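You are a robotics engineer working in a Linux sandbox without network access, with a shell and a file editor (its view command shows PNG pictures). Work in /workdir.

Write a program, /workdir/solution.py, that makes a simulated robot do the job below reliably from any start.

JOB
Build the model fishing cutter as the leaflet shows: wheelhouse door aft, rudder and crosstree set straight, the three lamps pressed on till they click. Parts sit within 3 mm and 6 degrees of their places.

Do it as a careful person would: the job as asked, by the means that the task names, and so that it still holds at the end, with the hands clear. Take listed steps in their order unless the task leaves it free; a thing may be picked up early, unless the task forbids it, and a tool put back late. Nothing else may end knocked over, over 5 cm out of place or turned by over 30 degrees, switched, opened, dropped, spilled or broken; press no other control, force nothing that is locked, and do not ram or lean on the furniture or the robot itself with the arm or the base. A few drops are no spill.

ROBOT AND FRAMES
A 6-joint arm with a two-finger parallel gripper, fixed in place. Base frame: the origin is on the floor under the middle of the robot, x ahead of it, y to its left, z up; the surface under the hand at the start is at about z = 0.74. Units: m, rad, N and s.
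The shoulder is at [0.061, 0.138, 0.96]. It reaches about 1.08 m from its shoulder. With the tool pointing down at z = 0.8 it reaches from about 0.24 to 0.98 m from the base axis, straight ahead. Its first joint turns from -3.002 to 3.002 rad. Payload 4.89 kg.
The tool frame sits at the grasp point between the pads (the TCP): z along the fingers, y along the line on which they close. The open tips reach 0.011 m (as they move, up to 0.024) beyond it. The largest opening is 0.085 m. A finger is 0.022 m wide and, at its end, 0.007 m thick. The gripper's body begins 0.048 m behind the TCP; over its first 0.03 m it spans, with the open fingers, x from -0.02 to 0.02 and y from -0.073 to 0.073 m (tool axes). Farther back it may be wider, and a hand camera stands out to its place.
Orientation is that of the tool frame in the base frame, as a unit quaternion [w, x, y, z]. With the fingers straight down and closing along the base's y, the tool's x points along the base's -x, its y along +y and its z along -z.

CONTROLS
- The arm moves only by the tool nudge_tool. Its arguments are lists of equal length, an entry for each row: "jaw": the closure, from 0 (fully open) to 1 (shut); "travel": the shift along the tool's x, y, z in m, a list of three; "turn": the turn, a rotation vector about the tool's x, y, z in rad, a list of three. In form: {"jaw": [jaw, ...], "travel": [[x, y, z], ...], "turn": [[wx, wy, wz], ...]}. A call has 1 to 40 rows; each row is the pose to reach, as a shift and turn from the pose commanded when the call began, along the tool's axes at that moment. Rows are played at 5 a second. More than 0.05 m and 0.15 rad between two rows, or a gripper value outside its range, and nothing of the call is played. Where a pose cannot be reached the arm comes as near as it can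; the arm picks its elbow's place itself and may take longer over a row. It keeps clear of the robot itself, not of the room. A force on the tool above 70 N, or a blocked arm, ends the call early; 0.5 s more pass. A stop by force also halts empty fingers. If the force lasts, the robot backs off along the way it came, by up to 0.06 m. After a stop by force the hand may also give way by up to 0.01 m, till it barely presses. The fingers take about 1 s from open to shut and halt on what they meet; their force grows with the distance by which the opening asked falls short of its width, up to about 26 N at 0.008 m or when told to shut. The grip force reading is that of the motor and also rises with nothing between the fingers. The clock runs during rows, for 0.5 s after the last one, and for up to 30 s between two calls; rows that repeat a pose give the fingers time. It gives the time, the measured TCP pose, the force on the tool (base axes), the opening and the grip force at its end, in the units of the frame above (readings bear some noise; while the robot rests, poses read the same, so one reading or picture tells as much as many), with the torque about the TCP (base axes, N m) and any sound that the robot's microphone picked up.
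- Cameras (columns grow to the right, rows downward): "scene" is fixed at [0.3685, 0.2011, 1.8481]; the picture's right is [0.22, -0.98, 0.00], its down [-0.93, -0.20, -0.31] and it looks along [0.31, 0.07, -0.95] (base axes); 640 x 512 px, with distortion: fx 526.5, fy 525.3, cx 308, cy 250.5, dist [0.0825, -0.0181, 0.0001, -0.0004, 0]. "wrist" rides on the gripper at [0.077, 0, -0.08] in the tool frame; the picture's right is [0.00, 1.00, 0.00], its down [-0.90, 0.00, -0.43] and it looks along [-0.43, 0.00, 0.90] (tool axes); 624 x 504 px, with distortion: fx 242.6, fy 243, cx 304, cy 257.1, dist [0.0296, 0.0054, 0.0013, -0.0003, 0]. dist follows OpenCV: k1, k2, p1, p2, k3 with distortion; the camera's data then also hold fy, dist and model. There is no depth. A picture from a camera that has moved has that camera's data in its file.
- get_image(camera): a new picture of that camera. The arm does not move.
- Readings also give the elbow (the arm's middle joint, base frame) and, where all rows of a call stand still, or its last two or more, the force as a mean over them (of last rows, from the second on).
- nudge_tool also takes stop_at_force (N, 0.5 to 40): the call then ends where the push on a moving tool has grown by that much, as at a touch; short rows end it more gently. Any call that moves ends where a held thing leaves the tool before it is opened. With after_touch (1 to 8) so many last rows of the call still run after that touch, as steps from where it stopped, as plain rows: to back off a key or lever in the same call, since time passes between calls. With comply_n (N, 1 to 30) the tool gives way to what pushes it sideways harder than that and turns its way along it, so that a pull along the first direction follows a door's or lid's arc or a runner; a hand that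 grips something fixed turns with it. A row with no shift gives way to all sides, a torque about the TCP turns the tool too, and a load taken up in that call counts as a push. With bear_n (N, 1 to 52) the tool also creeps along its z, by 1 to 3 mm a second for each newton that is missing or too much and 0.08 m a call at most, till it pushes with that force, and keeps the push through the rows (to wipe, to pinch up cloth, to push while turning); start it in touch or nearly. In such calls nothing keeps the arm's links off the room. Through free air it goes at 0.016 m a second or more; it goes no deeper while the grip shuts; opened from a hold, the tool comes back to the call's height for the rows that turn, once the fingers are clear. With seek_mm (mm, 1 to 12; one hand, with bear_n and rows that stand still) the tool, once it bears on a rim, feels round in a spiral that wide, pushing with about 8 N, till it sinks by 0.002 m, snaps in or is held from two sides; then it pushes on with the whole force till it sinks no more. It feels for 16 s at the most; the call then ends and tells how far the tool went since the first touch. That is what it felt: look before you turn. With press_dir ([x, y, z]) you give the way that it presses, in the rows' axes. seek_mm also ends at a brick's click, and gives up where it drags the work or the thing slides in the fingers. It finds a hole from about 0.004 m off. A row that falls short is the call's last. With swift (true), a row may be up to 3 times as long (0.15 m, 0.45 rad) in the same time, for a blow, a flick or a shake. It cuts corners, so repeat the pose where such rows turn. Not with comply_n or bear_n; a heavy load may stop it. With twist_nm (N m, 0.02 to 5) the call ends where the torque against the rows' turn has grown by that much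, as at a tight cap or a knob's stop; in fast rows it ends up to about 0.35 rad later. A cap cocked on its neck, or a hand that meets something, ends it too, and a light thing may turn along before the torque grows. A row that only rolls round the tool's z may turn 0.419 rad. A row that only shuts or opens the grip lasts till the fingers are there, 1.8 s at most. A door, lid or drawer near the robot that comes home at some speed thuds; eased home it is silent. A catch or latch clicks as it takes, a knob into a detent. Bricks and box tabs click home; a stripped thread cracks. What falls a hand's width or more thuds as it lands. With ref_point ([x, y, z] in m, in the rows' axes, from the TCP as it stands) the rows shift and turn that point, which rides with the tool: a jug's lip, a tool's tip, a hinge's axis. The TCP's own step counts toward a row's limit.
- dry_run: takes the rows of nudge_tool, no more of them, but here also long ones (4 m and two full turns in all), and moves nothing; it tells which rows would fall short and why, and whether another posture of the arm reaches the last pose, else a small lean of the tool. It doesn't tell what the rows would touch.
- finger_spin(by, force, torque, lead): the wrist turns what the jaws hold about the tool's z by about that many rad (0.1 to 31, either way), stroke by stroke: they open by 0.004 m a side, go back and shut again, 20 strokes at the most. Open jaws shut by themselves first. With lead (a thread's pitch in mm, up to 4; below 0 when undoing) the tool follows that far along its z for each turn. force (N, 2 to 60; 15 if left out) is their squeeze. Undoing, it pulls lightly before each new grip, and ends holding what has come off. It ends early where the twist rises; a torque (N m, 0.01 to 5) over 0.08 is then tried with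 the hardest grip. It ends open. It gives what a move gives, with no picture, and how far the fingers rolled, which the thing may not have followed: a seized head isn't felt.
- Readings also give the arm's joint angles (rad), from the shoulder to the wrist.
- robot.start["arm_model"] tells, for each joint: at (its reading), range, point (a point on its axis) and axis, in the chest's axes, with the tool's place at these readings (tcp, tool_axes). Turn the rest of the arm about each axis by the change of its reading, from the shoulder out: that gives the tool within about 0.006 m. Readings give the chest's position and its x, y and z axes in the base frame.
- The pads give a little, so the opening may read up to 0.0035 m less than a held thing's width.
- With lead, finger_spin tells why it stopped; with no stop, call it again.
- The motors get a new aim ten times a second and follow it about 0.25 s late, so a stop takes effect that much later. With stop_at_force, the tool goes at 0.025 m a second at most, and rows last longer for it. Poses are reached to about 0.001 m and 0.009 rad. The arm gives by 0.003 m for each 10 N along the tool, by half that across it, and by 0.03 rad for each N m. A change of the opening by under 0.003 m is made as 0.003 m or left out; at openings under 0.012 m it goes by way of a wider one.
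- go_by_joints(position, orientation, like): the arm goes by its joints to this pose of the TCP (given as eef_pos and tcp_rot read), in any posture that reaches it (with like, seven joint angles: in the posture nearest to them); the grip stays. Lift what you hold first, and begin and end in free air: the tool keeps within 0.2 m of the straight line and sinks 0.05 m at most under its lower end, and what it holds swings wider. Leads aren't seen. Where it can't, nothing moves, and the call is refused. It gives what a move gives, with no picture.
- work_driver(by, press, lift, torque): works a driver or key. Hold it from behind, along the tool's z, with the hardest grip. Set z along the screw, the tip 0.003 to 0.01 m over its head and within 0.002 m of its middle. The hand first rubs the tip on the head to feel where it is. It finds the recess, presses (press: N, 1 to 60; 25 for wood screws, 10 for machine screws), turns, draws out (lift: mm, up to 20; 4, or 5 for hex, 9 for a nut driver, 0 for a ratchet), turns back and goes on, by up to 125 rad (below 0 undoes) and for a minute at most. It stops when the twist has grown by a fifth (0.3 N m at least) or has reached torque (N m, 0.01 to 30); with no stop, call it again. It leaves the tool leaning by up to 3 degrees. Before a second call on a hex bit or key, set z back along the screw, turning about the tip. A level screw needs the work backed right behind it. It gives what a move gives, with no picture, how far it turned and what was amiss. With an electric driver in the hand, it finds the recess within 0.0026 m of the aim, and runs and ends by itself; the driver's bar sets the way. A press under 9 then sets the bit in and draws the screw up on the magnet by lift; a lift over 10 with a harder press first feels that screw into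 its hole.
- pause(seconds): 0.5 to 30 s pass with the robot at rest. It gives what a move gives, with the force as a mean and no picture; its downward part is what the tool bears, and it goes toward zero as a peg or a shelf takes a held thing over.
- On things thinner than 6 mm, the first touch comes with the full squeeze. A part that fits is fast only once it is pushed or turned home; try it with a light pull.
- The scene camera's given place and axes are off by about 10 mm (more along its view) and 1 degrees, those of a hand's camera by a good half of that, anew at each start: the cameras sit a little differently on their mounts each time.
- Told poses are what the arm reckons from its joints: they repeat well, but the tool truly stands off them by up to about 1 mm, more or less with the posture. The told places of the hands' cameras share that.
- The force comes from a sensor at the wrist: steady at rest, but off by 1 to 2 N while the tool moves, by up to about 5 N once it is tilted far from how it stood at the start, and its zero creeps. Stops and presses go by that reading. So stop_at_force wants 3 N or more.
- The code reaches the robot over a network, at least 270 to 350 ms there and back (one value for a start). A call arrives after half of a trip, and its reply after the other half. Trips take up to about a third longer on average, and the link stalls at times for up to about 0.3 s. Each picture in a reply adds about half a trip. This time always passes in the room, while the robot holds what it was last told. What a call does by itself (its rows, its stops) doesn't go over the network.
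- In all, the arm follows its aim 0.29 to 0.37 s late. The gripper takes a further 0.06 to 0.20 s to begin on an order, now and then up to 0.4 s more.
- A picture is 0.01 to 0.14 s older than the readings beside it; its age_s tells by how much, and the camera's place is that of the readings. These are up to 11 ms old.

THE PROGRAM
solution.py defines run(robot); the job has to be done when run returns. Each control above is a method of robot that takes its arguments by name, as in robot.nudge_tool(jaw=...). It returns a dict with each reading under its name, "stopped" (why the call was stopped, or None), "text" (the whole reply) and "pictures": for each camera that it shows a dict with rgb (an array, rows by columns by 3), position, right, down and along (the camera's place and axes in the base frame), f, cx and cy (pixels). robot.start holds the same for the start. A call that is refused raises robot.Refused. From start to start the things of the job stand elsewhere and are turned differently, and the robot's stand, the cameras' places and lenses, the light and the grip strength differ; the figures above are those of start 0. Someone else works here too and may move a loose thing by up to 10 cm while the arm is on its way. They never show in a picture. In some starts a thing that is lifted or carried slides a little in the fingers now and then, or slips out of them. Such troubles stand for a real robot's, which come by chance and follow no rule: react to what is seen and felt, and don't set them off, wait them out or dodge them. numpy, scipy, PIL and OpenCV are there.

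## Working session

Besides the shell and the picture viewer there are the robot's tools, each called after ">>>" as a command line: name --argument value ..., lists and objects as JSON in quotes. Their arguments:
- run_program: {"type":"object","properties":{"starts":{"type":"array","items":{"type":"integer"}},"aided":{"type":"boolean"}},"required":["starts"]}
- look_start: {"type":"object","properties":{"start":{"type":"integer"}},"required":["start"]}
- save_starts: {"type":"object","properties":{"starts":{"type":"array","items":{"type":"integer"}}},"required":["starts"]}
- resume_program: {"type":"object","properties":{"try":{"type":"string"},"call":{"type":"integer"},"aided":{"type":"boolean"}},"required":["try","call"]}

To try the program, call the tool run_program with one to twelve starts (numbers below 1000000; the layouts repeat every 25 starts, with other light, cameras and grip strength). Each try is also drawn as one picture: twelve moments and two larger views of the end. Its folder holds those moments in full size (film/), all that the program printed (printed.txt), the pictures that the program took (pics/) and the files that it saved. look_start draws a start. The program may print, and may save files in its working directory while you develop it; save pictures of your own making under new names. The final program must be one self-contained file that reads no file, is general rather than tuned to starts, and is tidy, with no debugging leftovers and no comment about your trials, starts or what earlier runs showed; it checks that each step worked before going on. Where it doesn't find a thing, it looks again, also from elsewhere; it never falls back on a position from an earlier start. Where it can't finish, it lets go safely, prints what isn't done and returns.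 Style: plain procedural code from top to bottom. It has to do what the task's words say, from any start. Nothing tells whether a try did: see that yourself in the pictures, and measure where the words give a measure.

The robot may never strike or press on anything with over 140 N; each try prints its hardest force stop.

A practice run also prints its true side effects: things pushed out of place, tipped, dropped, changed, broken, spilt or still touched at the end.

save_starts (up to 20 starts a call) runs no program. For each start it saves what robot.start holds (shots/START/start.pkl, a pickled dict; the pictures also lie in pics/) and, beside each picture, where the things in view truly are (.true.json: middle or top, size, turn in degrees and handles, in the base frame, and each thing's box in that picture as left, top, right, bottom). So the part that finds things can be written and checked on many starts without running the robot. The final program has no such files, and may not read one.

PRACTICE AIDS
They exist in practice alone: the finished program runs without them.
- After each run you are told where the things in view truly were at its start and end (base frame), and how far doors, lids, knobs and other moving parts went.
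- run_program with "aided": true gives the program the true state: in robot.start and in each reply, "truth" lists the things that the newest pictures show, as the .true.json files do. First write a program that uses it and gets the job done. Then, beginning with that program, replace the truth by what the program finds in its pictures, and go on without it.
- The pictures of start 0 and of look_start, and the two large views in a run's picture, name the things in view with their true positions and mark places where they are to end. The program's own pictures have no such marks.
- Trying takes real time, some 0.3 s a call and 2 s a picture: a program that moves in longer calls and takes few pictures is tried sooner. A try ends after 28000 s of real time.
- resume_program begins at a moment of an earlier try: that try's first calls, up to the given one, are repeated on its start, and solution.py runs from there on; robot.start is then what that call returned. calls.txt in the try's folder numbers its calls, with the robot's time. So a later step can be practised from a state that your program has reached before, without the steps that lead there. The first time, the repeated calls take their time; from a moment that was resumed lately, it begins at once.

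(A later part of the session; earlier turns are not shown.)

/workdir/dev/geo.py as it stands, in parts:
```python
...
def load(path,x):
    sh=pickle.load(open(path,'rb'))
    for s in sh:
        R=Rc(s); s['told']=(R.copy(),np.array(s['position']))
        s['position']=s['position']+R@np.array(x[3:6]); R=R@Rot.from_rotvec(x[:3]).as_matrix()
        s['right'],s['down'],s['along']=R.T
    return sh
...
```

```bash
cd /workdir; cat dev/p2_see.py
```

```text
# ---------------------------------------------------------------- what a camera should see

state = {"table": 740.0, "things": [], "held": None}


def thing(kind, at, on=None):
    """on is what the pose is given in: None for the base frame, "hand", or another thing."""
    return dict(kind=kind, shape=SHAPES.get(kind), pose=at, on=on)


def where(item, view=None):
    if item["on"] is None:
        return item["pose"]
    if isinstance(item["on"], str):
        return (view or state)["hand"] @ item["pose"]
    return where(item["on"], view) @ item["pose"]


def pixels(view, points):
    p = carry(inverse(where(view["camera"], view)), points)
    depth = np.maximum(p[..., 2], 1.0)
    x, y = np.clip(p[..., 0] / depth, -3, 3), np.clip(p[..., 1] / depth, -3, 3)
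    (k1, k2, p1, p2, k3), r = view["dist"], x * x + y * y
    gain = 1 + r * (k1 + r * (k2 + r * k3))
    u = x * gain + 2 * p1 * x * y + p2 * (r + 2 * x * x)
    v = y * gain + p1 * (r + 2 * y * y) + 2 * p2 * x * y
    uv = np.stack([u, v], -1) * np.diag(view["lens"])[:2] + view["lens"][:2, 2]
    return np.where((p[..., 2:] > 10) & (r[..., None] < 4), uv, -1e3)


def rays(view, uv):
    flat = cv2.undistortPoints(np.array(uv, float).reshape(-1, 1, 2), view["lens"], view["dist"]).reshape(-1, 2)
    return unit(np.c_[flat, np.ones(len(flat))] @ where(view["camera"], view)[:3, :3].T)


def eye(view):
    return where(view["camera"], view)[:3, 3]


def at_height(view, uv, z):
    d = rays(view, uv)
    return eye(view) + d * ((z - eye(view)[2]) / np.minimum(d[:, 2], -0.05))[:, None]


def in_picture(view, uv, border=2):
    h, w = view["rgb"].shape[:2]
    return np.all((uv > border) & (uv < (w - 1 - border, h - 1 - border)), axis=-1)


def colour_at(view, uv):
    flat = np.asarray(uv, np.float32).reshape(-1, 2)
    rows = np.resize(flat, (len(flat) // 1000 + 1, 1000, 2))
    found = cv2.remap(view["rgb"], rows, None, cv2.INTER_LINEAR, borderMode=cv2.BORDER_REPLICATE)
    return found.reshape(-1, 3)[:len(flat)].reshape(np.shape(uv)[:-1] + (3,))


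def cast(view, directions, things):
    """Distance, colour and index of the thing (-1 for the table) that each ray from the camera meets."""
    origin = eye(view)
    depth = (state["table"] - 1.5 - origin[2]) / np.minimum(directions[:, 2], -1e-3)
    colour = np.tile(np.array(CLOTH, float), (len(directions), 1))
    owner = np.full(len(directions), -1)
    for k, item in enumerate(things):
        body, T = item["shape"], where(item, view)
        to = carry(T, body["middle"]) - origin
        near = np.flatnonzero((directions @ to) ** 2 > to @ to - body["radius"] ** 2)
        if not len(near):
            continue
        o, d = (origin - T[:3, 3]) @ T[:3, :3], directions[near] @ T[:3, :3]
        to = body["middles"] - o
        ray, part = np.nonzero((d @ to.T) ** 2 > np.sum(to * to, 1) - body["radii"] ** 2)
        normals = body["planes"][:, :, :3]
        slope = (normals[part] @ d[ray, :, None])[:, :, 0] + 1e-12
        t = -(normals @ o + body["planes"][:, :, 3])[part] / slope
        entries = np.where(slope < 0, t, -np.inf)
        face, enter = entries.argmax(1), entries.max(1)
        hit = np.flatnonzero((enter < np.where(slope > 0, t, np.inf).min(1)) & (enter > 0) & (enter < depth[near[ray]]))
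        hit = hit[np.argsort(-enter[hit])]
        upward = normals[part[hit], face[hit]] @ T[2, :3]
        seen = near[ray[hit]]
        depth[seen], owner[seen] = enter[hit], k
        colour[seen] = body["colours"][part[hit]] * (0.68 + 0.32 * np.maximum(upward, -0.5))[:, None]
    return depth, colour, owner


def outline(view, item, things):
    """The item's edges that should show: own coordinates, normal in the picture, step in colour across."""
    T, samples = where(item, view), item["shape"]["edges"]
    points, along = carry(T, samples[:, :3]), samples[:, 3:6] @ T[:3, :3].T
    across = np.cross(along, unit(points - eye(view)))
    points = points + unit(across) * samples[:, 6:]
    index = np.flatnonzero(in_picture(view, pixels(view, points), 4) & (length(across) > 0.15))
    points, along, sight = points[index], along[index], points[index] - eye(view)
    side = unit(across[index]) * length(sight)[:, None] / view["lens"][0, 0]
    depth, colour, _ = cast(view, unit(np.vstack([sight, sight - side, sight + side])), things + view["fingers"])
    n = len(index)
    step = colour[2 * n:] - colour[n:2 * n]
    good = (depth[:n] > length(sight) - 1.5) & (np.nan_to_num(length(step)) > 25)
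    uv = pixels(view, points)
    normal = unit(pixels(view, points + along * 0.1) - uv)[:, ::-1] * (1, -1)
    normal *= np.sign(np.sum(normal * (pixels(view, points + side) - uv), 1))[:, None]
    return dict(points=carry(inverse(T), points[good]), uv=uv[good], normal=normal[good], step=step[good], index=index[good])


def edge_strength(view, uv, normal, step):
    change = colour_at(view, uv + normal) - colour_at(view, uv - normal)
    wanted = np.sum(change * unit(step), -1)
    return (wanted - 0.25 * length(change - wanted[..., None] * unit(step))) / (0.5 * length(step) + 25)


def snap(view, edges, reach):
    """How far along its normal each edge really lies in the picture, and how clear it is there."""
    offsets = np.arange(-reach - 1, reach + 1.01, 0.5)
    normal = edges["normal"][:, None]
    strength = edge_strength(view, edges["uv"][:, None] + normal * offsets[:, None], normal, edges["step"][:, None])
    before, here, after = strength[:, :-2], strength[:, 1:-1], strength[:, 2:]
    peaks = np.where((here >= before) & (here > after), np.minimum(here, 1.2), 0) * np.exp(-0.5 * (offsets[1:-1] / reach) ** 2)
    rows, best = np.arange(len(peaks)), peaks.argmax(1)
    a, b, c = before[rows, best], here[rows, best], after[rows, best]
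    offset = offsets[best + 1] + np.clip(0.25 * (a - c) / np.minimum(a - 2 * b + c, -1e-6), -0.5, 0.5)
    return offset, np.where((peaks[rows, best] > 0) & (b > 0.12), np.minimum(b, 1.0), 0)


def fit(views, shown, free, things, reaches=(5, 3, 2, 1.5)):
    """Moves the free things, each given with six standard deviations in its own axes, till the edges of the
    shown things lie on those in the views. Returns the share of each shown thing's edges that was found."""
    first = [item["pose"] for item, _ in free]
    spread = np.array([s for _, s in free], float).ravel()
    used, x = np.flatnonzero(spread), np.zeros(np.count_nonzero(spread))

    def settle(values):
        full = np.zeros(len(spread))
        full[used] = values * spread[used]
        for (item, _), T, v in zip(free, first, full.reshape(-1, 6)):
            item["pose"] = T @ pose(v[:3], v[3:])

    def misses(values):
        settle(values)
        return np.concatenate([np.sum((pixels(v, carry(where(item, v), e["points"])) - e["uv"]) * e["normal"], 1) - offset
                               for v, item, e, offset, _ in matches])

    for reach in reaches:
        matches = []
        for view, item in itertools.product(views, shown):
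            edges = outline(view, item, things)
            matches.append((view, item, edges) + snap(view, edges, reach))
        trust = np.concatenate([m[4] for m in matches])
        miss = misses(x)
        slopes = np.array([(misses(x + 1e-3 * e) - miss) / 1e-3 for e in np.eye(len(x))]).reshape(len(x), -1).T
        step = np.zeros(len(x))
        for scale in (reach / 2, reach / 3, reach / 4, reach / 4):
            weight = trust / (1 + ((miss + slopes @ step) / scale) ** 2) / scale ** 2 / 4
            weighted = slopes.T * weight
            step = -np.linalg.solve(weighted @ slopes + np.eye(len(x)), weighted @ miss + x)
        x = x + step
    found = (np.abs(misses(x)) < 1.0) & (trust > 0)
    owner = np.concatenate([np.full(len(m[3]), i % len(shown)) for i, m in enumerate(matches)])
    return [found[owner == i].sum() / max(np.sum(owner == i), 20) for i in range(len(shown))]
```

```bash
cd /workdir; cat dev/p3_arm.py
```

```text
# ---------------------------------------------------------------- the arm: reach, room and motion

FULL_WIDTH, STRETCH, ROLL = 85.2, 803.0, 2.88
UP = np.array([0.0, 0.0, 1.0])
CAMERA_MOUNT = pose((77, 0, -80), (0, -0.4444, 0)) @ pose(turn=(0, 0, np.pi / 2))


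class GiveUp(Exception):
    pass


def tip_reach(width):
    return np.sqrt(58 ** 2 - (width / 2 - 5.5) ** 2) - 33.6


def finger_solids(width, margin=0.0):
    tip, half, solids = tip_reach(width), width / 2, []
    for outline_yz, half_x in (
            ([(half, tip), (half + 7, tip), (half + 7, tip - 38), (half, tip - 38)], 11),
            ([(half + 7, tip - 8), (half + 12.5, tip - 11), (half + 14, tip - 42), (half + 7, tip - 42)], 8),
            ([(half + 1.5, tip - 38), (half + 14, tip - 38), (half + 14, tip - 48), (22, -78), (7, -78), (7, -72)], 19.5),
            ([(half + 7, tip - 36), (half + 20, tip - 36), (half + 33, tip - 46), (max(half + 33, 60), -72), (40, -92), (25, -70)], 13.5)):
        grown = outline_yz + margin * np.sign(outline_yz - np.mean(outline_yz, 0))
        for side in (1, -1):
            solids.append(solid([(x, side * y, z) for y, z in grown for x in (-half_x - margin, half_x + margin)], VAGUE))
    return solids + [block(-20, 20, -37, 37, -78, -48, VAGUE)]


@functools.lru_cache(None)
def hand_shape(width):
    return shape(finger_solids(width) + [rod(0, 0, 44, -200, -78, VAGUE), block(30, 100, -26, 26, -118, -70, VAGUE)])


def hand_with(width, item=None, hold=None):
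    """The hand's shape, with a box round the item where hold is that item's pose in the hand."""
    if item is None:
        return hand_shape(round(width))
    corners = item["shape"]["corners"]
    box = list(itertools.product(*zip(corners.min(0), corners.max(0))))
    return shape(hand_shape(round(width))["solids"] + [solid(carry(hold, box), VAGUE)])


def posture(T):
    """The arm's joints for a hand pose, how far it is stretched, and the roll of its last joint."""
    wrist = T[:3, 3] - 242 * T[:3, 2] - state["shoulder"]
    swing = np.arctan2(wrist[1], wrist[0]) - np.arcsin(min(134 / length(wrist[:2]), 1))
    side = np.array([-np.sin(swing), np.cos(swing), 0])
    out = unit(np.cross(T[:3, 2], side))
    reach = wrist - 100 * out - 134 * side
    stretch = length(reach)
    along = (425 ** 2 - 392 ** 2 + stretch ** 2) / (2 * stretch)
    elbow = unit(reach) * along + np.cross(unit(reach), side) * np.sqrt(max(425 ** 2 - along ** 2, 0))
    joints = state["shoulder"] + np.array([138 * side, elbow + 138 * side, elbow, reach, reach + 134 * side, wrist])
    return joints, stretch, np.arctan2(np.cross(T[:3, 0], out) @ T[:3, 2], -out @ T[:3, 0])


def reachable(T):
    _, stretch, roll = posture(T)
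    return 230 < stretch < STRETCH and abs(roll) < ROLL and T[2, 2] < -0.4


def hand_at(point, pointing, roll):
    """The hand pose with its fingers along pointing and the last joint at roll."""
    T, z = pose(point), unit(np.array(pointing, float))
    y = unit(np.cross(z, (1, 0, 0)))
    T[:3, :3] = np.column_stack([np.cross(y, z), y, z])
    return T @ pose(turn=(0, 0, roll - posture(T)[2]))


def drawn_in(T):
    """The same pose, moved toward the robot as far as it takes to be in reach."""
    roll = posture(T)[2]
    while posture(T)[1] > STRETCH - 1:
        T = hand_at(T[:3, 3] - 4 * unit((T[:3, 3] - state["shoulder"]) * (1, 1, 0)), T[:3, 2], roll)
    return T


def obstacles(*without):
    return np.vstack([carry(where(t), skin(t["shape"])) for t in state["things"]
                      if t["on"] != "hand" and not any(t is w for w in without)])


def clearance(T, body, points):
    """The least gap, up to 30 mm, from the hand and the arm to the points."""
    local = carry(inverse(T), points)
    local = local[np.all((local > body["corners"].min(0) - 30) & (local < body["corners"].max(0) + 30), axis=1)]
    planes = body["planes"].reshape(-1, 4)
    gap = (local @ planes[:, :3].T + planes[:, 3]).reshape(len(local), len(body["planes"]), FACES).max(2).min(initial=30)
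    joints = posture(T)[0]
    high = points[points[:, 2] > joints[:, 2].min() - 100]
    for a, b in zip(joints, joints[1:]):
        nearest = a + np.outer(np.clip((high - a) @ (b - a) / ((b - a) @ (b - a)), 0, 1), b - a)
        gap = min(gap, length(high - nearest).min(initial=999) - 68)
    return gap


def over_table(T, body):
    return carry(T, body["corners"])[:, 2].min() - state["table"]


def note(reply):
    w, x, y, z = reply["tcp_rot"]
    state["read"] = pose(np.array(reply["eef_pos"]) * 1000, Rotation.from_quat([x, y, z, w]).as_rotvec())
    state["hand"] = shifted(state["read"], state["offset"])
    state["width"] = reply["width"] * 1000
    state["force"] = np.array(reply["ft_force"])
    return reply


def play(poses, **options):
    """Takes the hand through the poses. Returns the last reply."""
    while poses:
        rows = [inverse(state["hand"]) @ T for T in poses[:40]]
        rows = list(itertools.takewhile(lambda row: length(turn_of(row)) < 2.2, rows))
        reply = note(state["robot"].nudge_tool(jaw=[state["jaw"]] * len(rows), travel=[(r[:3, 3] / 1000).tolist() for r in rows],
                                               turn=[turn_of(r).tolist() for r in rows], **options))
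        log("   play", len(rows), options, (state["hand"][:3, 3] - poses[len(rows) - 1][:3, 3]).round(1), state["force"].round(1), round(state["width"], 1), reply["stopped"] or "")  # DEV
        poses = [] if reply["stopped"] else poses[len(rows):]
    return reply


def straight(start, end, step=40.0):
    change = inverse(start) @ end
    n = int(max(length(change[:3, 3]) / step, length(turn_of(change)) / 0.11)) + 1
    return [start @ pose(change[:3, 3] * (i + 1) / n, turn_of(change) * (i + 1) / n) for i in range(n)]


def slide(end, step=40.0, **options):
    return play(straight(state["hand"], end, step) + [end], **options)


def set_width(width):
    state["jaw"] = float(np.clip(1 - width / FULL_WIDTH, 0, 1))
    return play([state["hand"]] * 3)


def route(start, end, height):
    """Up to the height, round the robot and down again."""
    ends = []
    for T in (start, end):
        x, y, z = T[:3, 3] - state["shoulder"] * (1, 1, 0)
        bearing = np.arctan2(y, x)
        ends.append(np.r_[bearing, np.hypot(x, y), z, T[:3, 2] @ pose(turn=(0, 0, bearing))[:3, :3], posture(T)[2]])
    corners = [ends[0]] + [np.r_[e[:2], max(e[2], height), e[3:]] for e in ends] + [ends[1]]
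    poses = [start]
    for a, b in zip(corners, corners[1:]):
        change = np.abs(b - a)
        n = int(max(length(change[:3] * (max(a[1], b[1]), 1, 1)) / 42, (change[0] + length(change[3:6]) + change[6]) / 0.13) + 0.999)
        for v in np.linspace(a, b, n + 1)[1:]:
            swing = pose(state["shoulder"] * (1, 1, 0), (0, 0, v[0]))
            poses += straight(poses[-1], drawn_in(hand_at(carry(swing, (v[1], 0, v[2])), swing[:3, :3] @ v[3:6], v[6])), 46)
    return poses[1:] + straight(poses[-1], end)


def go(end, width=None):
    """Takes the hand, with what it holds, to a pose by the lowest route that is clear."""
    held, start, points = state["held"], state["hand"], obstacles()
    body = hand_with(max(state["width"], width or 0), held, held and held["pose"])
    wanted = min(20, clearance(start, body, points) - 2, clearance(end, body, points) - 2)
    best = (-np.inf, None)
    for height in min(start[2, 3], end[2, 3]) + np.arange(0, 330, 30):
        poses = route(start, end, height)
        gap = min(min(clearance(T, body, points), over_table(T, body)) for T in poses)
        best = max(best, (gap, poses), key=lambda b: b[0])
        if gap >= wanted:
            break
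    if width is not None:
        state["jaw"] = float(np.clip(1 - width / FULL_WIDTH, 0, 1))
    log("  go", end[:3, 3].round(), "height", round(height), "gap", round(best[0], 1), "wanted", round(wanted, 1))  # DEV
    play(best[1] + [end])
    miss = inverse(end) @ state["hand"]
    return length(miss[:3, 3]) < 5 and length(turn_of(miss)) < 0.05


def make_view(picture, camera):
    told = pose(np.array(picture["position"]) * 1000)
    told[:3, :3] = Rotation.from_matrix(np.column_stack([picture[k] for k in ("right", "down", "along")])).as_matrix()
    rgb = picture["rgb"].astype(np.float32)
    some = rgb[::3, ::3].reshape(-1, 3)
    green = (some[:, 1] > 1.08 * some[:, 0]) & (some[:, 1] > 1.08 * some[:, 2]) & (some[:, 1] > 45)
    if green.sum() > 300:
        state["gain"] = (CLOTH / np.median(some[green], 0)).astype(np.float32)
    lens = np.array([[picture["f"], 0, picture["cx"]], [0, picture.get("fy", picture["f"]), picture["cy"]], [0, 0, 1]])
    return dict(rgb=rgb * state.get("gain", 1), lens=lens, dist=np.array(picture.get("dist", np.zeros(5)), float),
                camera=camera or thing("camera", told), hand=told @ inverse(CAMERA_MOUNT), fingers=[])


def look():
    picture = state["robot"].get_image(camera="wrist")["pictures"]["wrist"]
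    view = make_view(picture, state["camera"])
    view["fingers"] = [dict(shape=shape(finger_solids(state["width"], 0.8)), pose=np.eye(4), on="hand")]
    state["offset"] = view["hand"][:3, 3] - state["read"][:3, 3]
    state["hand"] = shifted(state["read"], state["offset"])
    keep(view, picture)  # DEV
    return view
```

```bash
cd /workdir; cat dev/p4_plan.py dev/p9_dev.py
```

```text
# ---------------------------------------------------------------- how each part may be held


def turns(n, height=None):
    """The poses that look alike: n turns about z and, with a height, the same upside down."""
    alike = [pose(turn=(0, 0, 2 * np.pi * k / n)) for k in range(n)]
    return alike + ([T @ pose((0, 0, height), (np.pi, 0, 0)) for T in alike] if height else [])


def grip(x, z, width, lowest=1.5, lengthwise=False):
    return dict(frame=pose((x, 0, z), (0, 0, np.pi / 2 * lengthwise)), width=width, lowest=lowest)


ALIKE = {"casing": turns(1), "wheelhouse": turns(1), "roof": turns(2, 8.5), "funnel": turns(24), "hatch": turns(2),
         "box": turns(2), "capstan": turns(24), "crosstree": turns(2, 8.7), "lifebuoy": turns(24, 10),
         "red lamp": turns(24), "green lamp": turns(24), "yellow lamp": turns(24), "main mast": turns(24),
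         "mizzen mast": turns(1), "flag": turns(1), "rudder": turns(1)}
GRIPS = {"casing": [grip(6, 14, 56)], "wheelhouse": [grip(0, 33, 49.5), grip(0, 33, 48, lengthwise=True)],
         "roof": [grip(0, 5, 58), grip(0, 5, 56, lengthwise=True)], "funnel": [grip(0, 36, 20)],
         "hatch": [grip(0, 12, 56, 8.5), grip(0, 12, 50, 8.5, True)], "box": [grip(0, 17, 48, 7), grip(0, 17, 28, 7, True)],
         "capstan": [grip(0, 20, 24)], "crosstree": [grip(0, 5, 14, lengthwise=True), grip(0, 5, 68)],
         "lifebuoy": [grip(0, 5, 33, 1.0)], "red lamp": [grip(0, 18.5, 14.6)], "green lamp": [grip(0, 18.5, 14.6)],
         "yellow lamp": [grip(0, 18.5, 14.6)], "main mast": [grip(0, 94, 11.5)], "mizzen mast": [grip(0, 101, 11.6)],
         "flag": [grip(0, 20, 14)], "rudder": [grip(-8, 12, 11.6, 3)]}
OPEN_TO_TAKE, OPEN_TO_LEAVE, STAND_OFF = 15.0, 9.0, 50.0


def backed(T, by):
    return T @ pose((0, 0, -by))


def lean(T):
    return np.arccos(np.clip(-T[2, 2], -1, 1))


def seated_hand(body, hold, width, lowest, ups):
    """Raises a hand, given in the part's axes, till its pads clear what the part rests on."""
    tip = tip_reach(width)
    hand = backed(hold, tip - 10)
    for up in ups:
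        floor = (body["corners"] @ up).min() + (lowest if up[2] > 0.9 else 1.5)
        hand = shifted(hand, up * max(0, floor - (carry(hand, [(-11, 0, tip), (11, 0, tip)]) @ up).min()))
    middle = carry(inverse(hand), hold[:3, 3])
    return hand if abs(middle[0]) < 10 and middle[2] < tip + 1.5 else None


def best_end(places, hand, width, opening, rise, points):
    """The cheapest of the part's look-alike poses for this hand, as (cost, pose)."""
    ranked = []
    for P in places:
        T = P @ hand
        way = [T, backed(T, STAND_OFF), shifted(T, UP * rise)]
        if all(reachable(W) for W in way) and over_table(T, hand_with(width)) > 0.5:
            _, stretch, roll = posture(way[1])
            ranked.append((0.15 * roll ** 2 + (max(0, stretch - 770) / 25) ** 2, P, way))
    best = (np.inf, None)
    for cost, P, way in sorted(ranked, key=lambda r: r[0]):
        if cost < best[0]:
            gap = min(clearance(W, hand_with(min(width + opening, FULL_WIDTH)), points) for W in way)
            gap = min(gap, clearance(way[0], hand_with(width), points))
            if gap > 1.5:
                best = min(best, (cost + (max(0, 7 - gap) / 4) ** 2, P), key=lambda b: b[0])
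    return best


def plan_hold(item, start, ends, rise, lean_cost=12.0):
    """The best way to hold the item on its way from start to one of the ends, or None."""
    kind, points, best = item["kind"], obstacles(item), dict(cost=np.inf)
    for choice, side, pitch in itertools.product(GRIPS[kind], turns(2)[:1 + len(ALIKE[kind]) % 2], np.radians(sorted(range(-165, 181, 15), key=abs))):
        hold, width = choice["frame"] @ side @ pose(turn=(0, pitch, 0)) @ pose(turn=(np.pi, 0, 0)), choice["width"]
        starts, stops = ([P @ S for P in places for S in ALIKE[kind] if abs((P @ S @ hold)[2, 1]) < 0.13 and lean(P @ S @ hold) < 1.12]
                         for places in ([start], ends))
        if not starts or not stops:
            continue
        cost = 3 * lean(starts[0] @ hold) ** 2 + lean_cost * lean(stops[0] @ hold) ** 2
        hand = seated_hand(item["shape"], hold, width, choice["lowest"], [starts[0][2, :3], stops[0][2, :3]])
        if hand is None or cost > best["cost"]:
            continue
        take_cost, take = best_end(starts, hand, width, OPEN_TO_TAKE, 35, points)
        if cost + take_cost < best["cost"]:
            leave_cost, leave = best_end(stops, hand, width, OPEN_TO_LEAVE, rise + 12, points)
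            if cost + take_cost + leave_cost < best["cost"]:
                best = dict(cost=cost + take_cost + leave_cost, hand=hand, width=width, start=take, end=leave)
    return best if best["cost"] < np.inf else None

# DEV ------------------------------------------------------------
import pickle, time, os
np.set_printoptions(precision=2, suppress=True, linewidth=220)
def log(*a): print(*a, flush=True)
def keep(view, picture):
    n = state["shots"] = state.get("shots", -1) + 1
    view["n"] = n; view["raw"] = picture["rgb"]; log("   picture", n)
def draw(view, shown, name, k=2):
    im = cv2.resize(view["raw"], None, fx=k, fy=k, interpolation=cv2.INTER_CUBIC).copy()
    for t in shown:
        e = outline(view, t, state["things"]); o, w = snap(view, e, 2)
        for p, a, b in zip(e["uv"], o, w):
            q = (p + 0.5) * k - 0.5
            cv2.circle(im, (int(q[0] * 8), int(q[1] * 8)), 7, (0, 0, 255) if (b > 0 and abs(a) < 1) else (255, 0, 255), -1, cv2.LINE_AA, 3)
    cv2.imwrite("o%03d_%s.jpg" % (view["n"], name.replace(" ", "_")), im[:, :, ::-1])
    idx = lambda t: [i for i, u in enumerate(state["things"]) if u is t][0]
    pickle.dump(dict(raw=view["raw"], rgbgain=state["gain"], hand=view["hand"], lens=view["lens"], dist=view["dist"], cam=state["camera"]["pose"], width=state["width"], table=state["table"], name=name,
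                     things=[(t["kind"], t["pose"], t["on"] if not isinstance(t["on"], dict) else idx(t["on"])) for t in state["things"]]), open("v%03d.pkl" % view["n"], "wb"))
def six(T): return np.r_[T[:3, 3], np.degrees(turn_of(T))].round(2)
```

```bash
cd /workdir; cat dev/e1.py dev/e2.py
```

```text
def flat(x, y, yaw): return pose((x, y, 739.1), (0, 0, np.radians(yaw)))
def lying(x, y, yaw): return flat(x, y, yaw) @ pose((0, 0, 7.3), (0, np.pi / 2, 0)) @ pose((0, 0, -12))
def setup(robot):
    state.update(robot=robot, offset=np.array([1.13, -0.54, 0]), shoulder=np.array([60, 0, 960.]), jaw=0.0, table=739.1)
    note(robot.start)
    state["camera"] = thing("camera", CAMERA_MOUNT @ pose((-1.503, 0.159, 17.647), (0.00145, 0.00665, 0.01057)), "hand")
    R = flat(657.14, 209.26, -73)
    W = dict(hull=flat(713.29, -133.46, -89.81), rack=R, leaflet=flat(933.5, -498, 180), casing=flat(713.5, -475.7, 34.5), wheelhouse=flat(540.2, -253.2, -28.1),
             roof=flat(859.7, -338.9, 67.6), funnel=flat(481.3, -403.9, 0), hatch=flat(583.4, -351.5, -122.4), lifebuoy=flat(824, -74, 170), box=flat(568.5, -461.6, 113.6),
             box2=flat(891, -129, 158), capstan=flat(558.7, 11.5, 0), crosstree=flat(548.4, -591.9, 161.1), rudder=R @ pose((0, -169.7, 71), (0, -0.045, 0)), flag=R @ pose((0, -112.8, 26), (0, -0.044, 0)))
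    W.update({"red lamp": lying(461, -293, 27), "green lamp": lying(875, 230, 0), "yellow lamp": lying(579, -120, 0), "main mast": R @ pose((0.3, 0.3, 12)), "mizzen mast": R @ pose((0, -57, 12), (0, -0.025, 0))})
    T = {k: thing(k.rstrip("2"), P) for k, P in W.items()}
    state["things"] = list(T.values())
    return T

def take(item, plan):
    item["pose"], item["on"] = plan["start"], None
    go(backed(item["pose"] @ plan["hand"], STAND_OFF), min(plan["width"] + OPEN_TO_TAKE, FULL_WIDTH))
    view = look(); before = item["pose"]
    up = item["pose"][2, 2] > 0.9
    sd = (3, 3, 0.3, 0, 0, 0.1 * (len(ALIKE[item["kind"]]) < 5)) if up else (0.3, 3, 3, 0.3, 0, 0)
    share = fit([view], [item], [(item, sd)], state["things"], (8, 5, 3, 2, 1.5))
    log(" close", item["kind"], np.round(share, 2), six(inverse(before) @ item["pose"])); draw(view, [item], "close " + item["kind"])
    slide(item["pose"] @ plan["hand"], 5, stop_at_force=10)
    state["jaw"] = 1.0; play([state["hand"]] * 4)
    item["pose"] = inverse(state["hand"]) @ item["pose"]; item["pose"][1, 3] = inverse(plan["hand"])[1, 3]; item["on"] = "hand"; state["held"] = item
    slide(shifted(state["hand"], UP * 35), 10)

def hover(item, plan, carrier, seat, depth, gap=8):
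    hull = state["things"][0]
    goal = lambda h: shifted(where(carrier) @ seat, UP * h) @ inverse(item["pose"])
    go(drawn_in(goal(depth + gap + 25))); slide(goal(depth + gap))
    view = look(); before = item["pose"], hull["pose"], carrier["pose"]
    shown = [item, hull] + [carrier] * (carrier is not hull)
    free = [(item, (1.5, 1.5, 1, .03, .03, .03 * (len(ALIKE[item["kind"]]) < 5))), (hull, (1, 1, .5, 0, 0, .005))] + [(carrier, (1, 1, 0.2, 0, 0, 0))] * (carrier is not hull)
    share = fit([view], shown, free, state["things"], (5, 3, 2, 1.5))
    log(" hover", item["kind"], np.round(share, 2), six(inverse(before[0]) @ item["pose"]), "hull", six(inverse(before[1]) @ hull["pose"]), six(inverse(before[2]) @ carrier["pose"])); draw(view, shown, "hover " + item["kind"])
    return goal

def height(item, carrier, seat): return (inverse(where(carrier) @ seat) @ where(item))[:3, 3]

def leave(item, plan, carrier, seat):
    item["pose"] = inverse(where(carrier)) @ where(item); item["on"] = carrier; state["held"] = None
    set_width(plan["width"] + OPEN_TO_LEAVE); play([state["hand"]] * 2)
    slide(backed(state["hand"], STAND_OFF), 12)
    view = look(); hull = state["things"][0]
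    share = fit([view], [item, hull], [(item, (2, 2, 2, .03, .03, .05 * (len(ALIKE[item["kind"]]) < 5))), (hull, (1, 1, .5, 0, 0, .005))], state["things"])
    log(" placed", item["kind"], np.round(share, 2), six(inverse(seat) @ item["pose"])); draw(view, [item, hull], "placed " + item["kind"])

def do(T, name, carrier, at, depth, push=5):
    item, carrier = T[name], T[carrier]; log("==", name, "t", state.get("t"))
    t0 = time.time(); plan = plan_hold(item, where(item), [where(carrier) @ pose(at)], depth)
    if plan is None: return log("no plan")
    log(" plan", round(plan["cost"], 2), plan["width"], "lean", np.degrees([lean(plan["start"] @ plan["hand"]), lean(plan["end"] @ plan["hand"])]), round(time.time() - t0, 1))
    seat = inverse(where(carrier)) @ plan["end"]
    take(item, plan); goal = hover(item, plan, carrier, seat, depth)
    slide(goal(depth + 3), 3); log("  at", height(item, carrier, seat))
    r = slide(goal(max(depth - 6, -3)), 1, stop_at_force=4); log("  at", height(item, carrier, seat), r["text"][:200] if r["stopped"] else "")
    if r["stopped"] and height(item, carrier, seat)[2] > 2:
        r = play([state["hand"]] * 2, bear_n=8, seek_mm=3, press_dir=(-state["hand"][2, :3]).tolist()); log("  seek", height(item, carrier, seat), r["text"][:600])
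    if height(item, carrier, seat)[2] > 6:
        r = slide(shifted(state["hand"], UP * (4 - height(item, carrier, seat)[2])), 3, stop_at_force=6); log("  at", height(item, carrier, seat))
    r = slide(shifted(state["hand"], UP * (-4 - height(item, carrier, seat)[2] - push / 2.3)), 1, stop_at_force=push); log("  end", height(item, carrier, seat), r["text"][:400])
    leave(item, plan, carrier, seat)

def run(robot):
    T = setup(robot)
    do(T, "casing", "hull", (-81.5, 0, 82), 80)
    do(T, "rudder", "hull", (-193.3, 0, 76), 24)
    do(T, "wheelhouse", "hull", (-101.5, 0, 102), 60)
    do(T, "funnel", "casing", (32, 0, 20), 20)
    do(T, "roof", "hull", (-101.5, 0, 142.2), 20)
    do(T, "red lamp", "hull", (-101.5, 16, 150.7), 11.5, 25)
    do(T, "hatch", "hull", (5.5, 0, 86.3), 7.5)
    do(T, "box", "hull", (55.5, 0, 84.4), 4.3)
    do(T, "capstan", "hull", (139.5, 0, 82), 16)
    do(T, "box2", "box", (0, 0, 18.7), 4.3)
    do(T, "lifebuoy", "hatch", (0, 0, 15.5), 15.5)
    do(T, "mizzen mast", "hull", (-154.5, 0, 82), 22)
    do(T, "main mast", "hull", (95.5, 0, 82), 22)
    do(T, "flag", "mizzen mast", (0, 0, 119.3), 18)
    do(T, "crosstree", "main mast", (0, 0, 105), 35)

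def cloth_points(view):
    rgb = cv2.blur(view["rgb"], (3, 3))
    green = ((rgb[..., 1] > 1.12 * rgb[..., 0]) & (rgb[..., 1] > 1.1 * rgb[..., 2]) & (rgb[..., 1] > 50)).astype(np.uint8)
    count, label, stats, _ = cv2.connectedComponentsWithStats(cv2.erode(green, np.ones((3, 3))))
    large = np.flatnonzero(stats[1:, 4] > 2500) + 1
    return at_height(view, np.argwhere(np.isin(label, large))[::3, ::-1], state["table"])[:, :2]

def polar(bearing, radius, z):
    return state["shoulder"] * (1, 1, 0) + (radius * np.cos(bearing), radius * np.sin(bearing), z)

def facing(target, pointing, roll, distance):
    T = hand_at(target, pointing, roll)
    for _ in range(3):
        T = hand_at(target - T[:3, :3] @ carry(CAMERA_MOUNT, (0, -0.15 * distance, distance)), pointing, roll)
    return drawn_in(T)

def obstacles(*a): return np.array([[0, 0, 0.]])

def run(robot):
    state.update(robot=robot, offset=np.zeros(3), shoulder=np.array([60, 0, 960.]), jaw=0.0)
    note(robot.start)
    state["camera"] = thing("camera", CAMERA_MOUNT, "hand")
    scene = make_view(robot.start["pictures"]["scene"], None)
    outline_ = cv2.convexHull(cloth_points(scene).astype(np.float32))
    bs = [b for b in np.radians(np.arange(-150, 150, 2)) if cv2.pointPolygonTest(outline_, tuple(polar(b, 700, 0)[:2]), False) > 0]
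    log(np.degrees([bs[0], bs[-1]]))
    views = []
    for radius, roll, shares in ((570, 0, (0.83, 0.5, 0.17)), (830, 1.5, (0.15, 0.38, 0.62, 0.85))):
        for share in shares:
            go(drawn_in(hand_at(polar(bs[0] + share * (bs[-1] - bs[0]), radius, 1030), -UP, roll)))
            views.append(look())
    hull = [t for t in robot.start["truth"] if t["name"] == "cutter hull"][0]
    target = np.r_[np.array(hull["centre"][:2]) * 1000, 822]
    out = unit((target - state["shoulder"]) * (1, 1, 0)); left = np.cross(UP, out)
    for roll, tilt in ((2.5, 0 * out), (0.8, 0.45 * left), (-0.8, 0.45 * out), (-2.5, -0.45 * left)):
        log(go(facing(target, tilt - UP, roll, 260)))
        views.append(look())
    pickle.dump(dict(views=[{k: v[k] for k in ("raw", "hand", "lens", "dist")} for v in views], start=robot.start), open("survey.pkl", "wb"))
```

```bash
cd /workdir; cat dev/dv.py; python -c "
import pickle,numpy as np
d=pickle.load(open('runs/009_start3/survey.pkl','rb'))
print(d['start'].keys())
for t in d['start']['truth']: print({k:v for k,v in t.items() if k not in('box','handles')})
print(d['views'][0]['raw'].shape)
print(d['start']['text'][:1500])
"; ls runs/009_start3 runs/009_start3/pics; nproc; python -c "import cv2,scipy,numpy;print(cv2.__version__,scipy.__version__,numpy.__version__)"
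```

```text
import pickle, sys, time, json
src=''.join(open('/workdir/dev/'+f).read() for f in ('p0_head.py','p1_models.py','p2_see.py'))
exec(compile(src,'core','exec'))
np.set_printoptions(precision=2, suppress=True, linewidth=200)
from geo import sheet
NOM=np.eye(4); NOM[:3,:3]=np.array([[0,-0.9029,-0.4299],[1,0,0],[0,-0.4299,0.9029]]); NOM[:3,3]=(77,0,-80)
NOM[:3,:3]=Rotation.from_matrix(NOM[:3,:3]).as_matrix()
def cloth(rgb):
    p=rgb[::4,::4].reshape(-1,3).astype(float); g=(p[:,1]>1.1*p[:,0])&(p[:,1]>1.1*p[:,2])&(p[:,1]>45)
    return np.median(p[g],0)
def mkview(s,cam):
    T=np.eye(4); T[:3,:3]=Rotation.from_matrix(np.array([s['right'],s['down'],s['along']]).T).as_matrix(); T[:3,3]=np.array(s['position'])*1000
    fing=[dict(kind='f',shape=shape([block(-16,16,41,75,-60,14,VAGUE),block(-16,16,-75,-41,-60,14,VAGUE)]),pose=np.eye(4),on='hand')]
    return dict(hand=T@inverse(NOM),camera=cam,lens=np.array([[s['f'],0,s['cx']],[0,s['fy'],s['cy']],[0,0,1.]]),dist=np.array(s['dist'],float),
        rgb=(s['rgb']*(np.array(CLOTH)/cloth(s['rgb']))).astype('f4'),raw=s['rgb'],fingers=fing,tag=s.get('tag'))
def flat(x,y,yaw,z=740): return pose((x,y,z),(0,0,np.radians(yaw)))
def overlay(v,shown,things,k=3,pad=15,box=None,reach=2):
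    E=[outline(v,t,things) for t in shown]
    uv=np.vstack([e['uv'] for e in E]+[np.zeros((0,2))])
    if box is None:
        if len(uv)==0: uv=np.array([[100,100.]])
        lo=np.maximum(uv.min(0)-pad,0).astype(int); hi=(uv.max(0)+pad).astype(int)
    else: lo,hi=np.array(box[:2]),np.array(box[2:])
    raw=v['raw'] if 'raw' in v else np.clip(v['rgb'],0,255).astype('u1')
    im=cv2.resize(raw[lo[1]:hi[1],lo[0]:hi[0]],None,fx=k,fy=k,interpolation=cv2.INTER_CUBIC).copy()
    for e in E:
        o,w=snap(v,e,reach)
        for p,a,b in zip(e['uv'],o,w):
            q=(p-lo+0.5)*k-0.5
            cv2.circle(im,(int(q[0]*8),int(q[1]*8)),8,(0,0,255) if (b>0 and abs(a)<1) else (255,0,255),-1,cv2.LINE_AA,3)
    return im
def render(v,things):
    h,w=v['rgb'].shape[:2]; uv=np.stack(np.meshgrid(np.arange(w),np.arange(h)),-1).reshape(-1,2); out=[]
    for i in range(0,len(uv),20000): out.append(cast(v,rays(v,uv[i:i+20000]),things+v['fingers'])[1])
    return np.clip(np.nan_to_num(np.vstack(out),nan=0),0,255).reshape(h,w,3).astype('u1')
dict_keys(['stopped', 'text', 'time', 'eef_pos', 'tcp_rot', 'ft_force', 'torque', 'width', 'gripper_force', 'joint angles', 'elbow', 'chest position', 'chest axes', 'truth', 'pictures', 'arm_model'])
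{'name': 'cutter hull', 'centre': [0.47, -0.603, 0.821], 'size': [0.399, 0.126, 0.162], 'yaw': -135.0, 'tilt': 0, 'foot_top_z': [0.74, 0.902]}
{'name': 'engine casing', 'centre': [0.265, -0.81, 0.76], 'size': [0.1, 0.056, 0.04], 'yaw': -170.0, 'tilt': 0, 'foot_top_z': [0.74, 0.78]}
{'name': 'wheelhouse', 'centre': [0.298, -0.583, 0.76], 'size': [0.048, 0.05, 0.04], 'yaw': -149.0, 'tilt': 0, 'foot_top_z': [0.74, 0.78]}
{'name': 'wheelhouse roof', 'centre': [0.172, -0.879, 0.744], 'size': [0.056, 0.058, 0.009], 'yaw': 166.0, 'tilt': 0, 'foot_top_z': [0.74, 0.749]}
{'name': 'funnel', 'centre': [0.363, -0.531, 0.764], 'size': [0.02, 0.02, 0.048], 'yaw': -1.0, 'tilt': 0, 'foot_top_z': [0.74, 0.788]}
{'name': 'fish hatch', 'centre': [0.063, -0.728, 0.755], 'size': [0.05, 0.056, 0.031], 'yaw': -150.0, 'tilt': 0, 'foot_top_z': [0.74, 0.771]}
{'name': 'lifebuoy', 'centre': [0.326, -0.47, 0.745], 'size': [0.033, 0.031, 0.01], 'yaw': -30.0, 'tilt': 0, 'foot_top_z': [0.74, 0.75]}
{'name': 'fish box', 'centre': [0.56, -0.774, 0.751], 'size': [0.028, 0.048, 0.023], 'yaw': -99.0, 'tilt': 0, 'foot_top_z': [0.74, 0.763]}
{'name': 'fish box', 'centre': [0.338, -0.879, 0.751], 'size': [0.028, 0.048, 0.023], 'yaw': -26.0, 'tilt': 0, 'foot_top_z': [0.74, 0.763]}
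{'name': 'capstan', 'centre': [0.588, -0.707, 0.752], 'size': [0.024, 0.024, 0.025], 'yaw': -26.0, 'tilt': 0, 'foot_top_z': [0.74, 0.765]}
{'name': 'main mast', 'centre': [0.773, -0.446, 0.822], 'size': [0.012, 0.012, 0.14], 'yaw': -144.0, 'tilt': 0, 'foot_top_z': [0.752, 0.892]}
{'name': 'crosstree', 'centre': [0.136, -0.608, 0.744], 'size': [0.014, 0.068, 0.009], 'yaw': 13.0, 'tilt': 0, 'foot_top_z': [0.74, 0.749]}
{'name': 'mizzen mast', 'centre': [0.767, -0.381, 0.82], 'size': [0.076, 0.012, 0.138], 'yaw': -144.0, 'tilt': 2, 'foot_top_z': [0.75, 0.89]}
{'name': 'danish flag', 'centre': [0.722, -0.344, 0.782], 'size': [0.05, 0.014, 0.031], 'yaw': -144.0, 'tilt': 3, 'foot_top_z': [0.765, 0.799]}
{'name': 'rudder', 'centre': [0.689, -0.297, 0.792], 'size': [0.051, 0.012, 0.074], 'yaw': -144.0, 'tilt': 3, 'foot_top_z': [0.754, 0.831]}
{'name': 'red side lamp', 'centre': [0.533, -0.244, 0.747], 'size': [0.015, 0.015, 0.024], 'yaw': -101.0, 'tilt': 90, 'foot_top_z': [0.74, 0.755]}
(504, 624, 3)
time: 0.0
eef_pos: [0.4755, -0.1334, 1.0361]
tcp_rot: [0.001, -0.001, 1.0, -0.002]
ft_force: [0.0, 0.0, 0.0]
torque: [0.0, 0.0, 0.0]
width: 0.0852
gripper_force: 0.2
joint angles: [-0.621, -0.15, 0.0, 1.984, 1.838, 1.573, -0.623]
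elbow: [0.0122, 0.0429, 1.3801]
chest position: [0.0001, -0.0002, 0.9601]
chest axes: [[1.0, 0.0004, 0.0], [-0.0004, 1.0, 0.0], [0.0, 0.0, 1.0]]
runs/009_start3:
calls.txt
film
film.png
pics
printed.txt
solution.py
survey.pkl

runs/009_start3/pics:
000_scene.json
000_scene.png
000_wrist.json
000_wrist.png
002_wrist.json
002_wrist.png
005_wrist.json
005_wrist.png
007_wrist.json
007_wrist.png
010_wrist.json
010_wrist.png
012_wrist.json
012_wrist.png
015_wrist.json
015_wrist.png
017_wrist.json
017_wrist.png
020_wrist.json
020_wrist.png
023_wrist.json
023_wrist.png
026_wrist.json
026_wrist.png
029_wrist.json
029_wrist.png
2
4.12.0 1.16.1 2.3.5
```

```bash
cd /workdir; python -c "
import pickle,numpy as np,cv2
d=pickle.load(open('runs/009_start3/survey.pkl','rb'))
ims=[v['raw'] for v in d['views']]+[cv2.resize(d['start']['pictures']['scene']['rgb'],(624,504))]
sheet=np.vstack([np.hstack(ims[i:i+3]) for i in range(0,12,3)])
cv2.imwrite('v/a.png',sheet[:,:,::-1])
"
```

```text
(no output)
```

View /workdir/v/a.png

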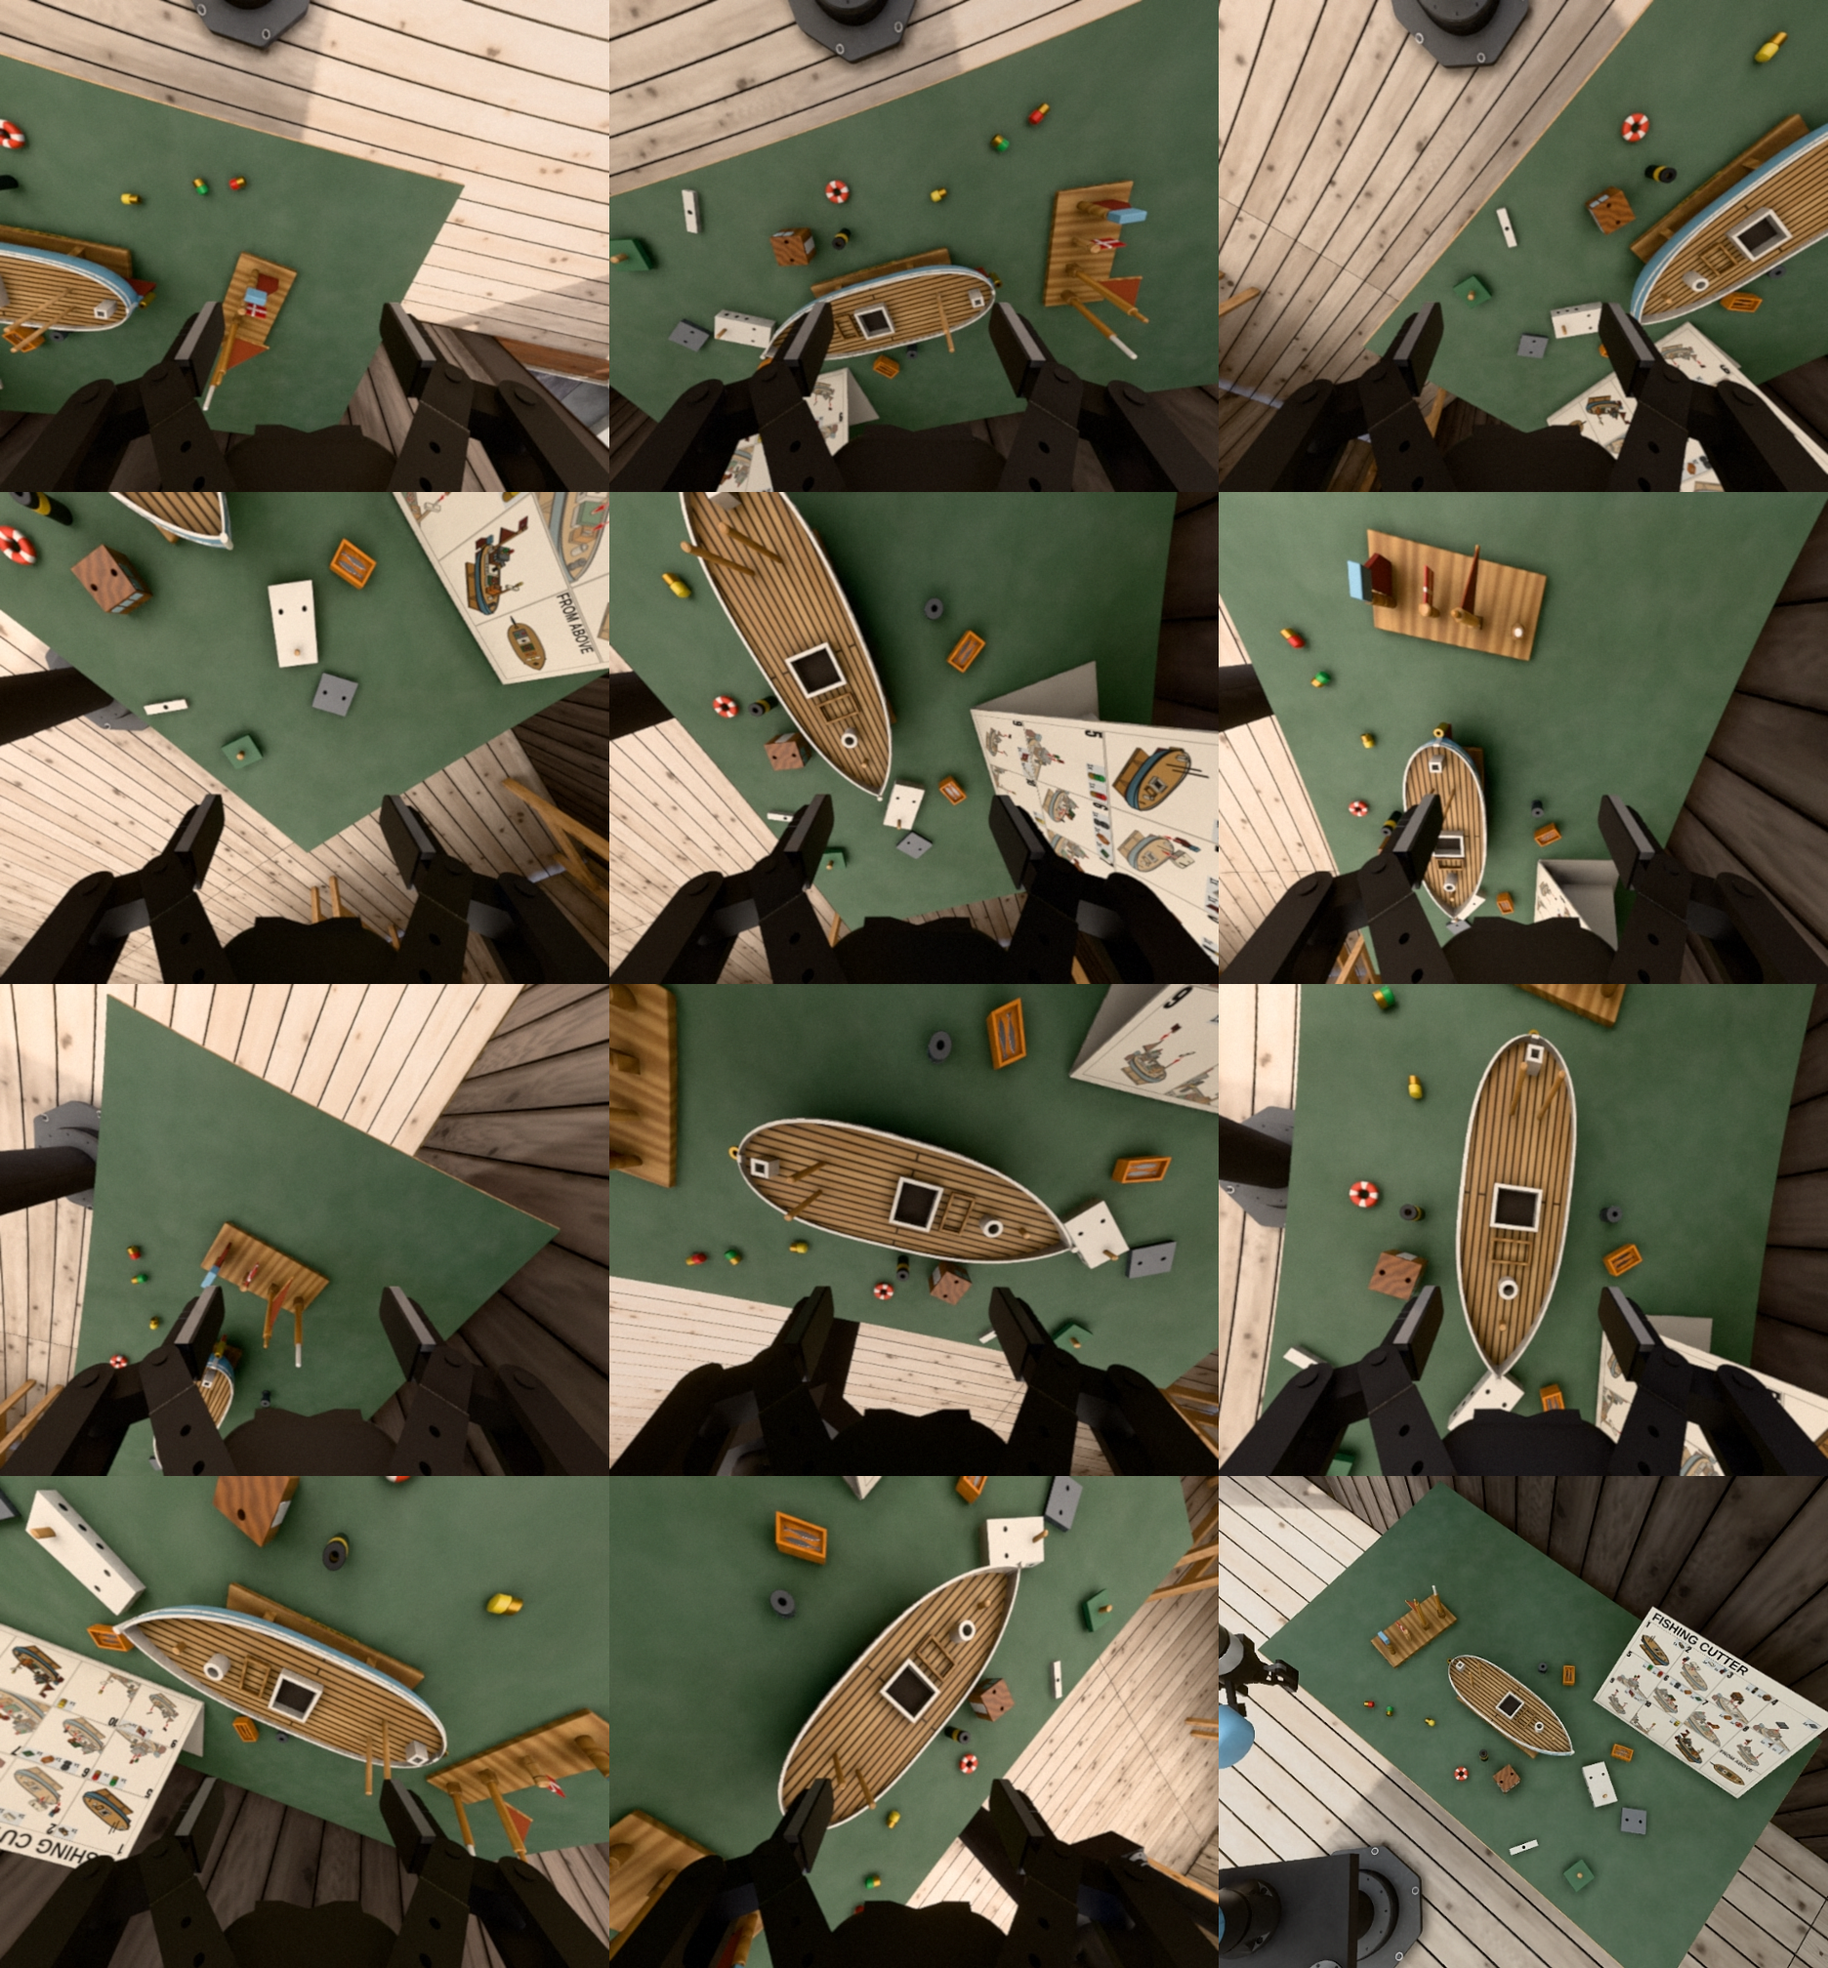

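```bash
cd /workdir; python -c "
import pickle,numpy as np,cv2
ims=[pickle.load(open('runs/009_start%d/survey.pkl'%s,'rb'))['start']['pictures']['scene']['rgb'] for s in range(12)]
print([i.shape for i in ims])
ims=[cv2.resize(i,(640,512)) for i in ims]
sheet=np.vstack([np.hstack(ims[i:i+3]) for i in range(0,12,3)])
cv2.imwrite('v/a.png',sheet[:,:,::-1])
"
```

```text
[(512, 640, 3), (512, 640, 3), (512, 640, 3), (512, 640, 3), (512, 640, 3), (512, 640, 3), (512, 640, 3), (512, 640, 3), (512, 640, 3), (512, 640, 3), (512, 640, 3), (512, 640, 3)]
```

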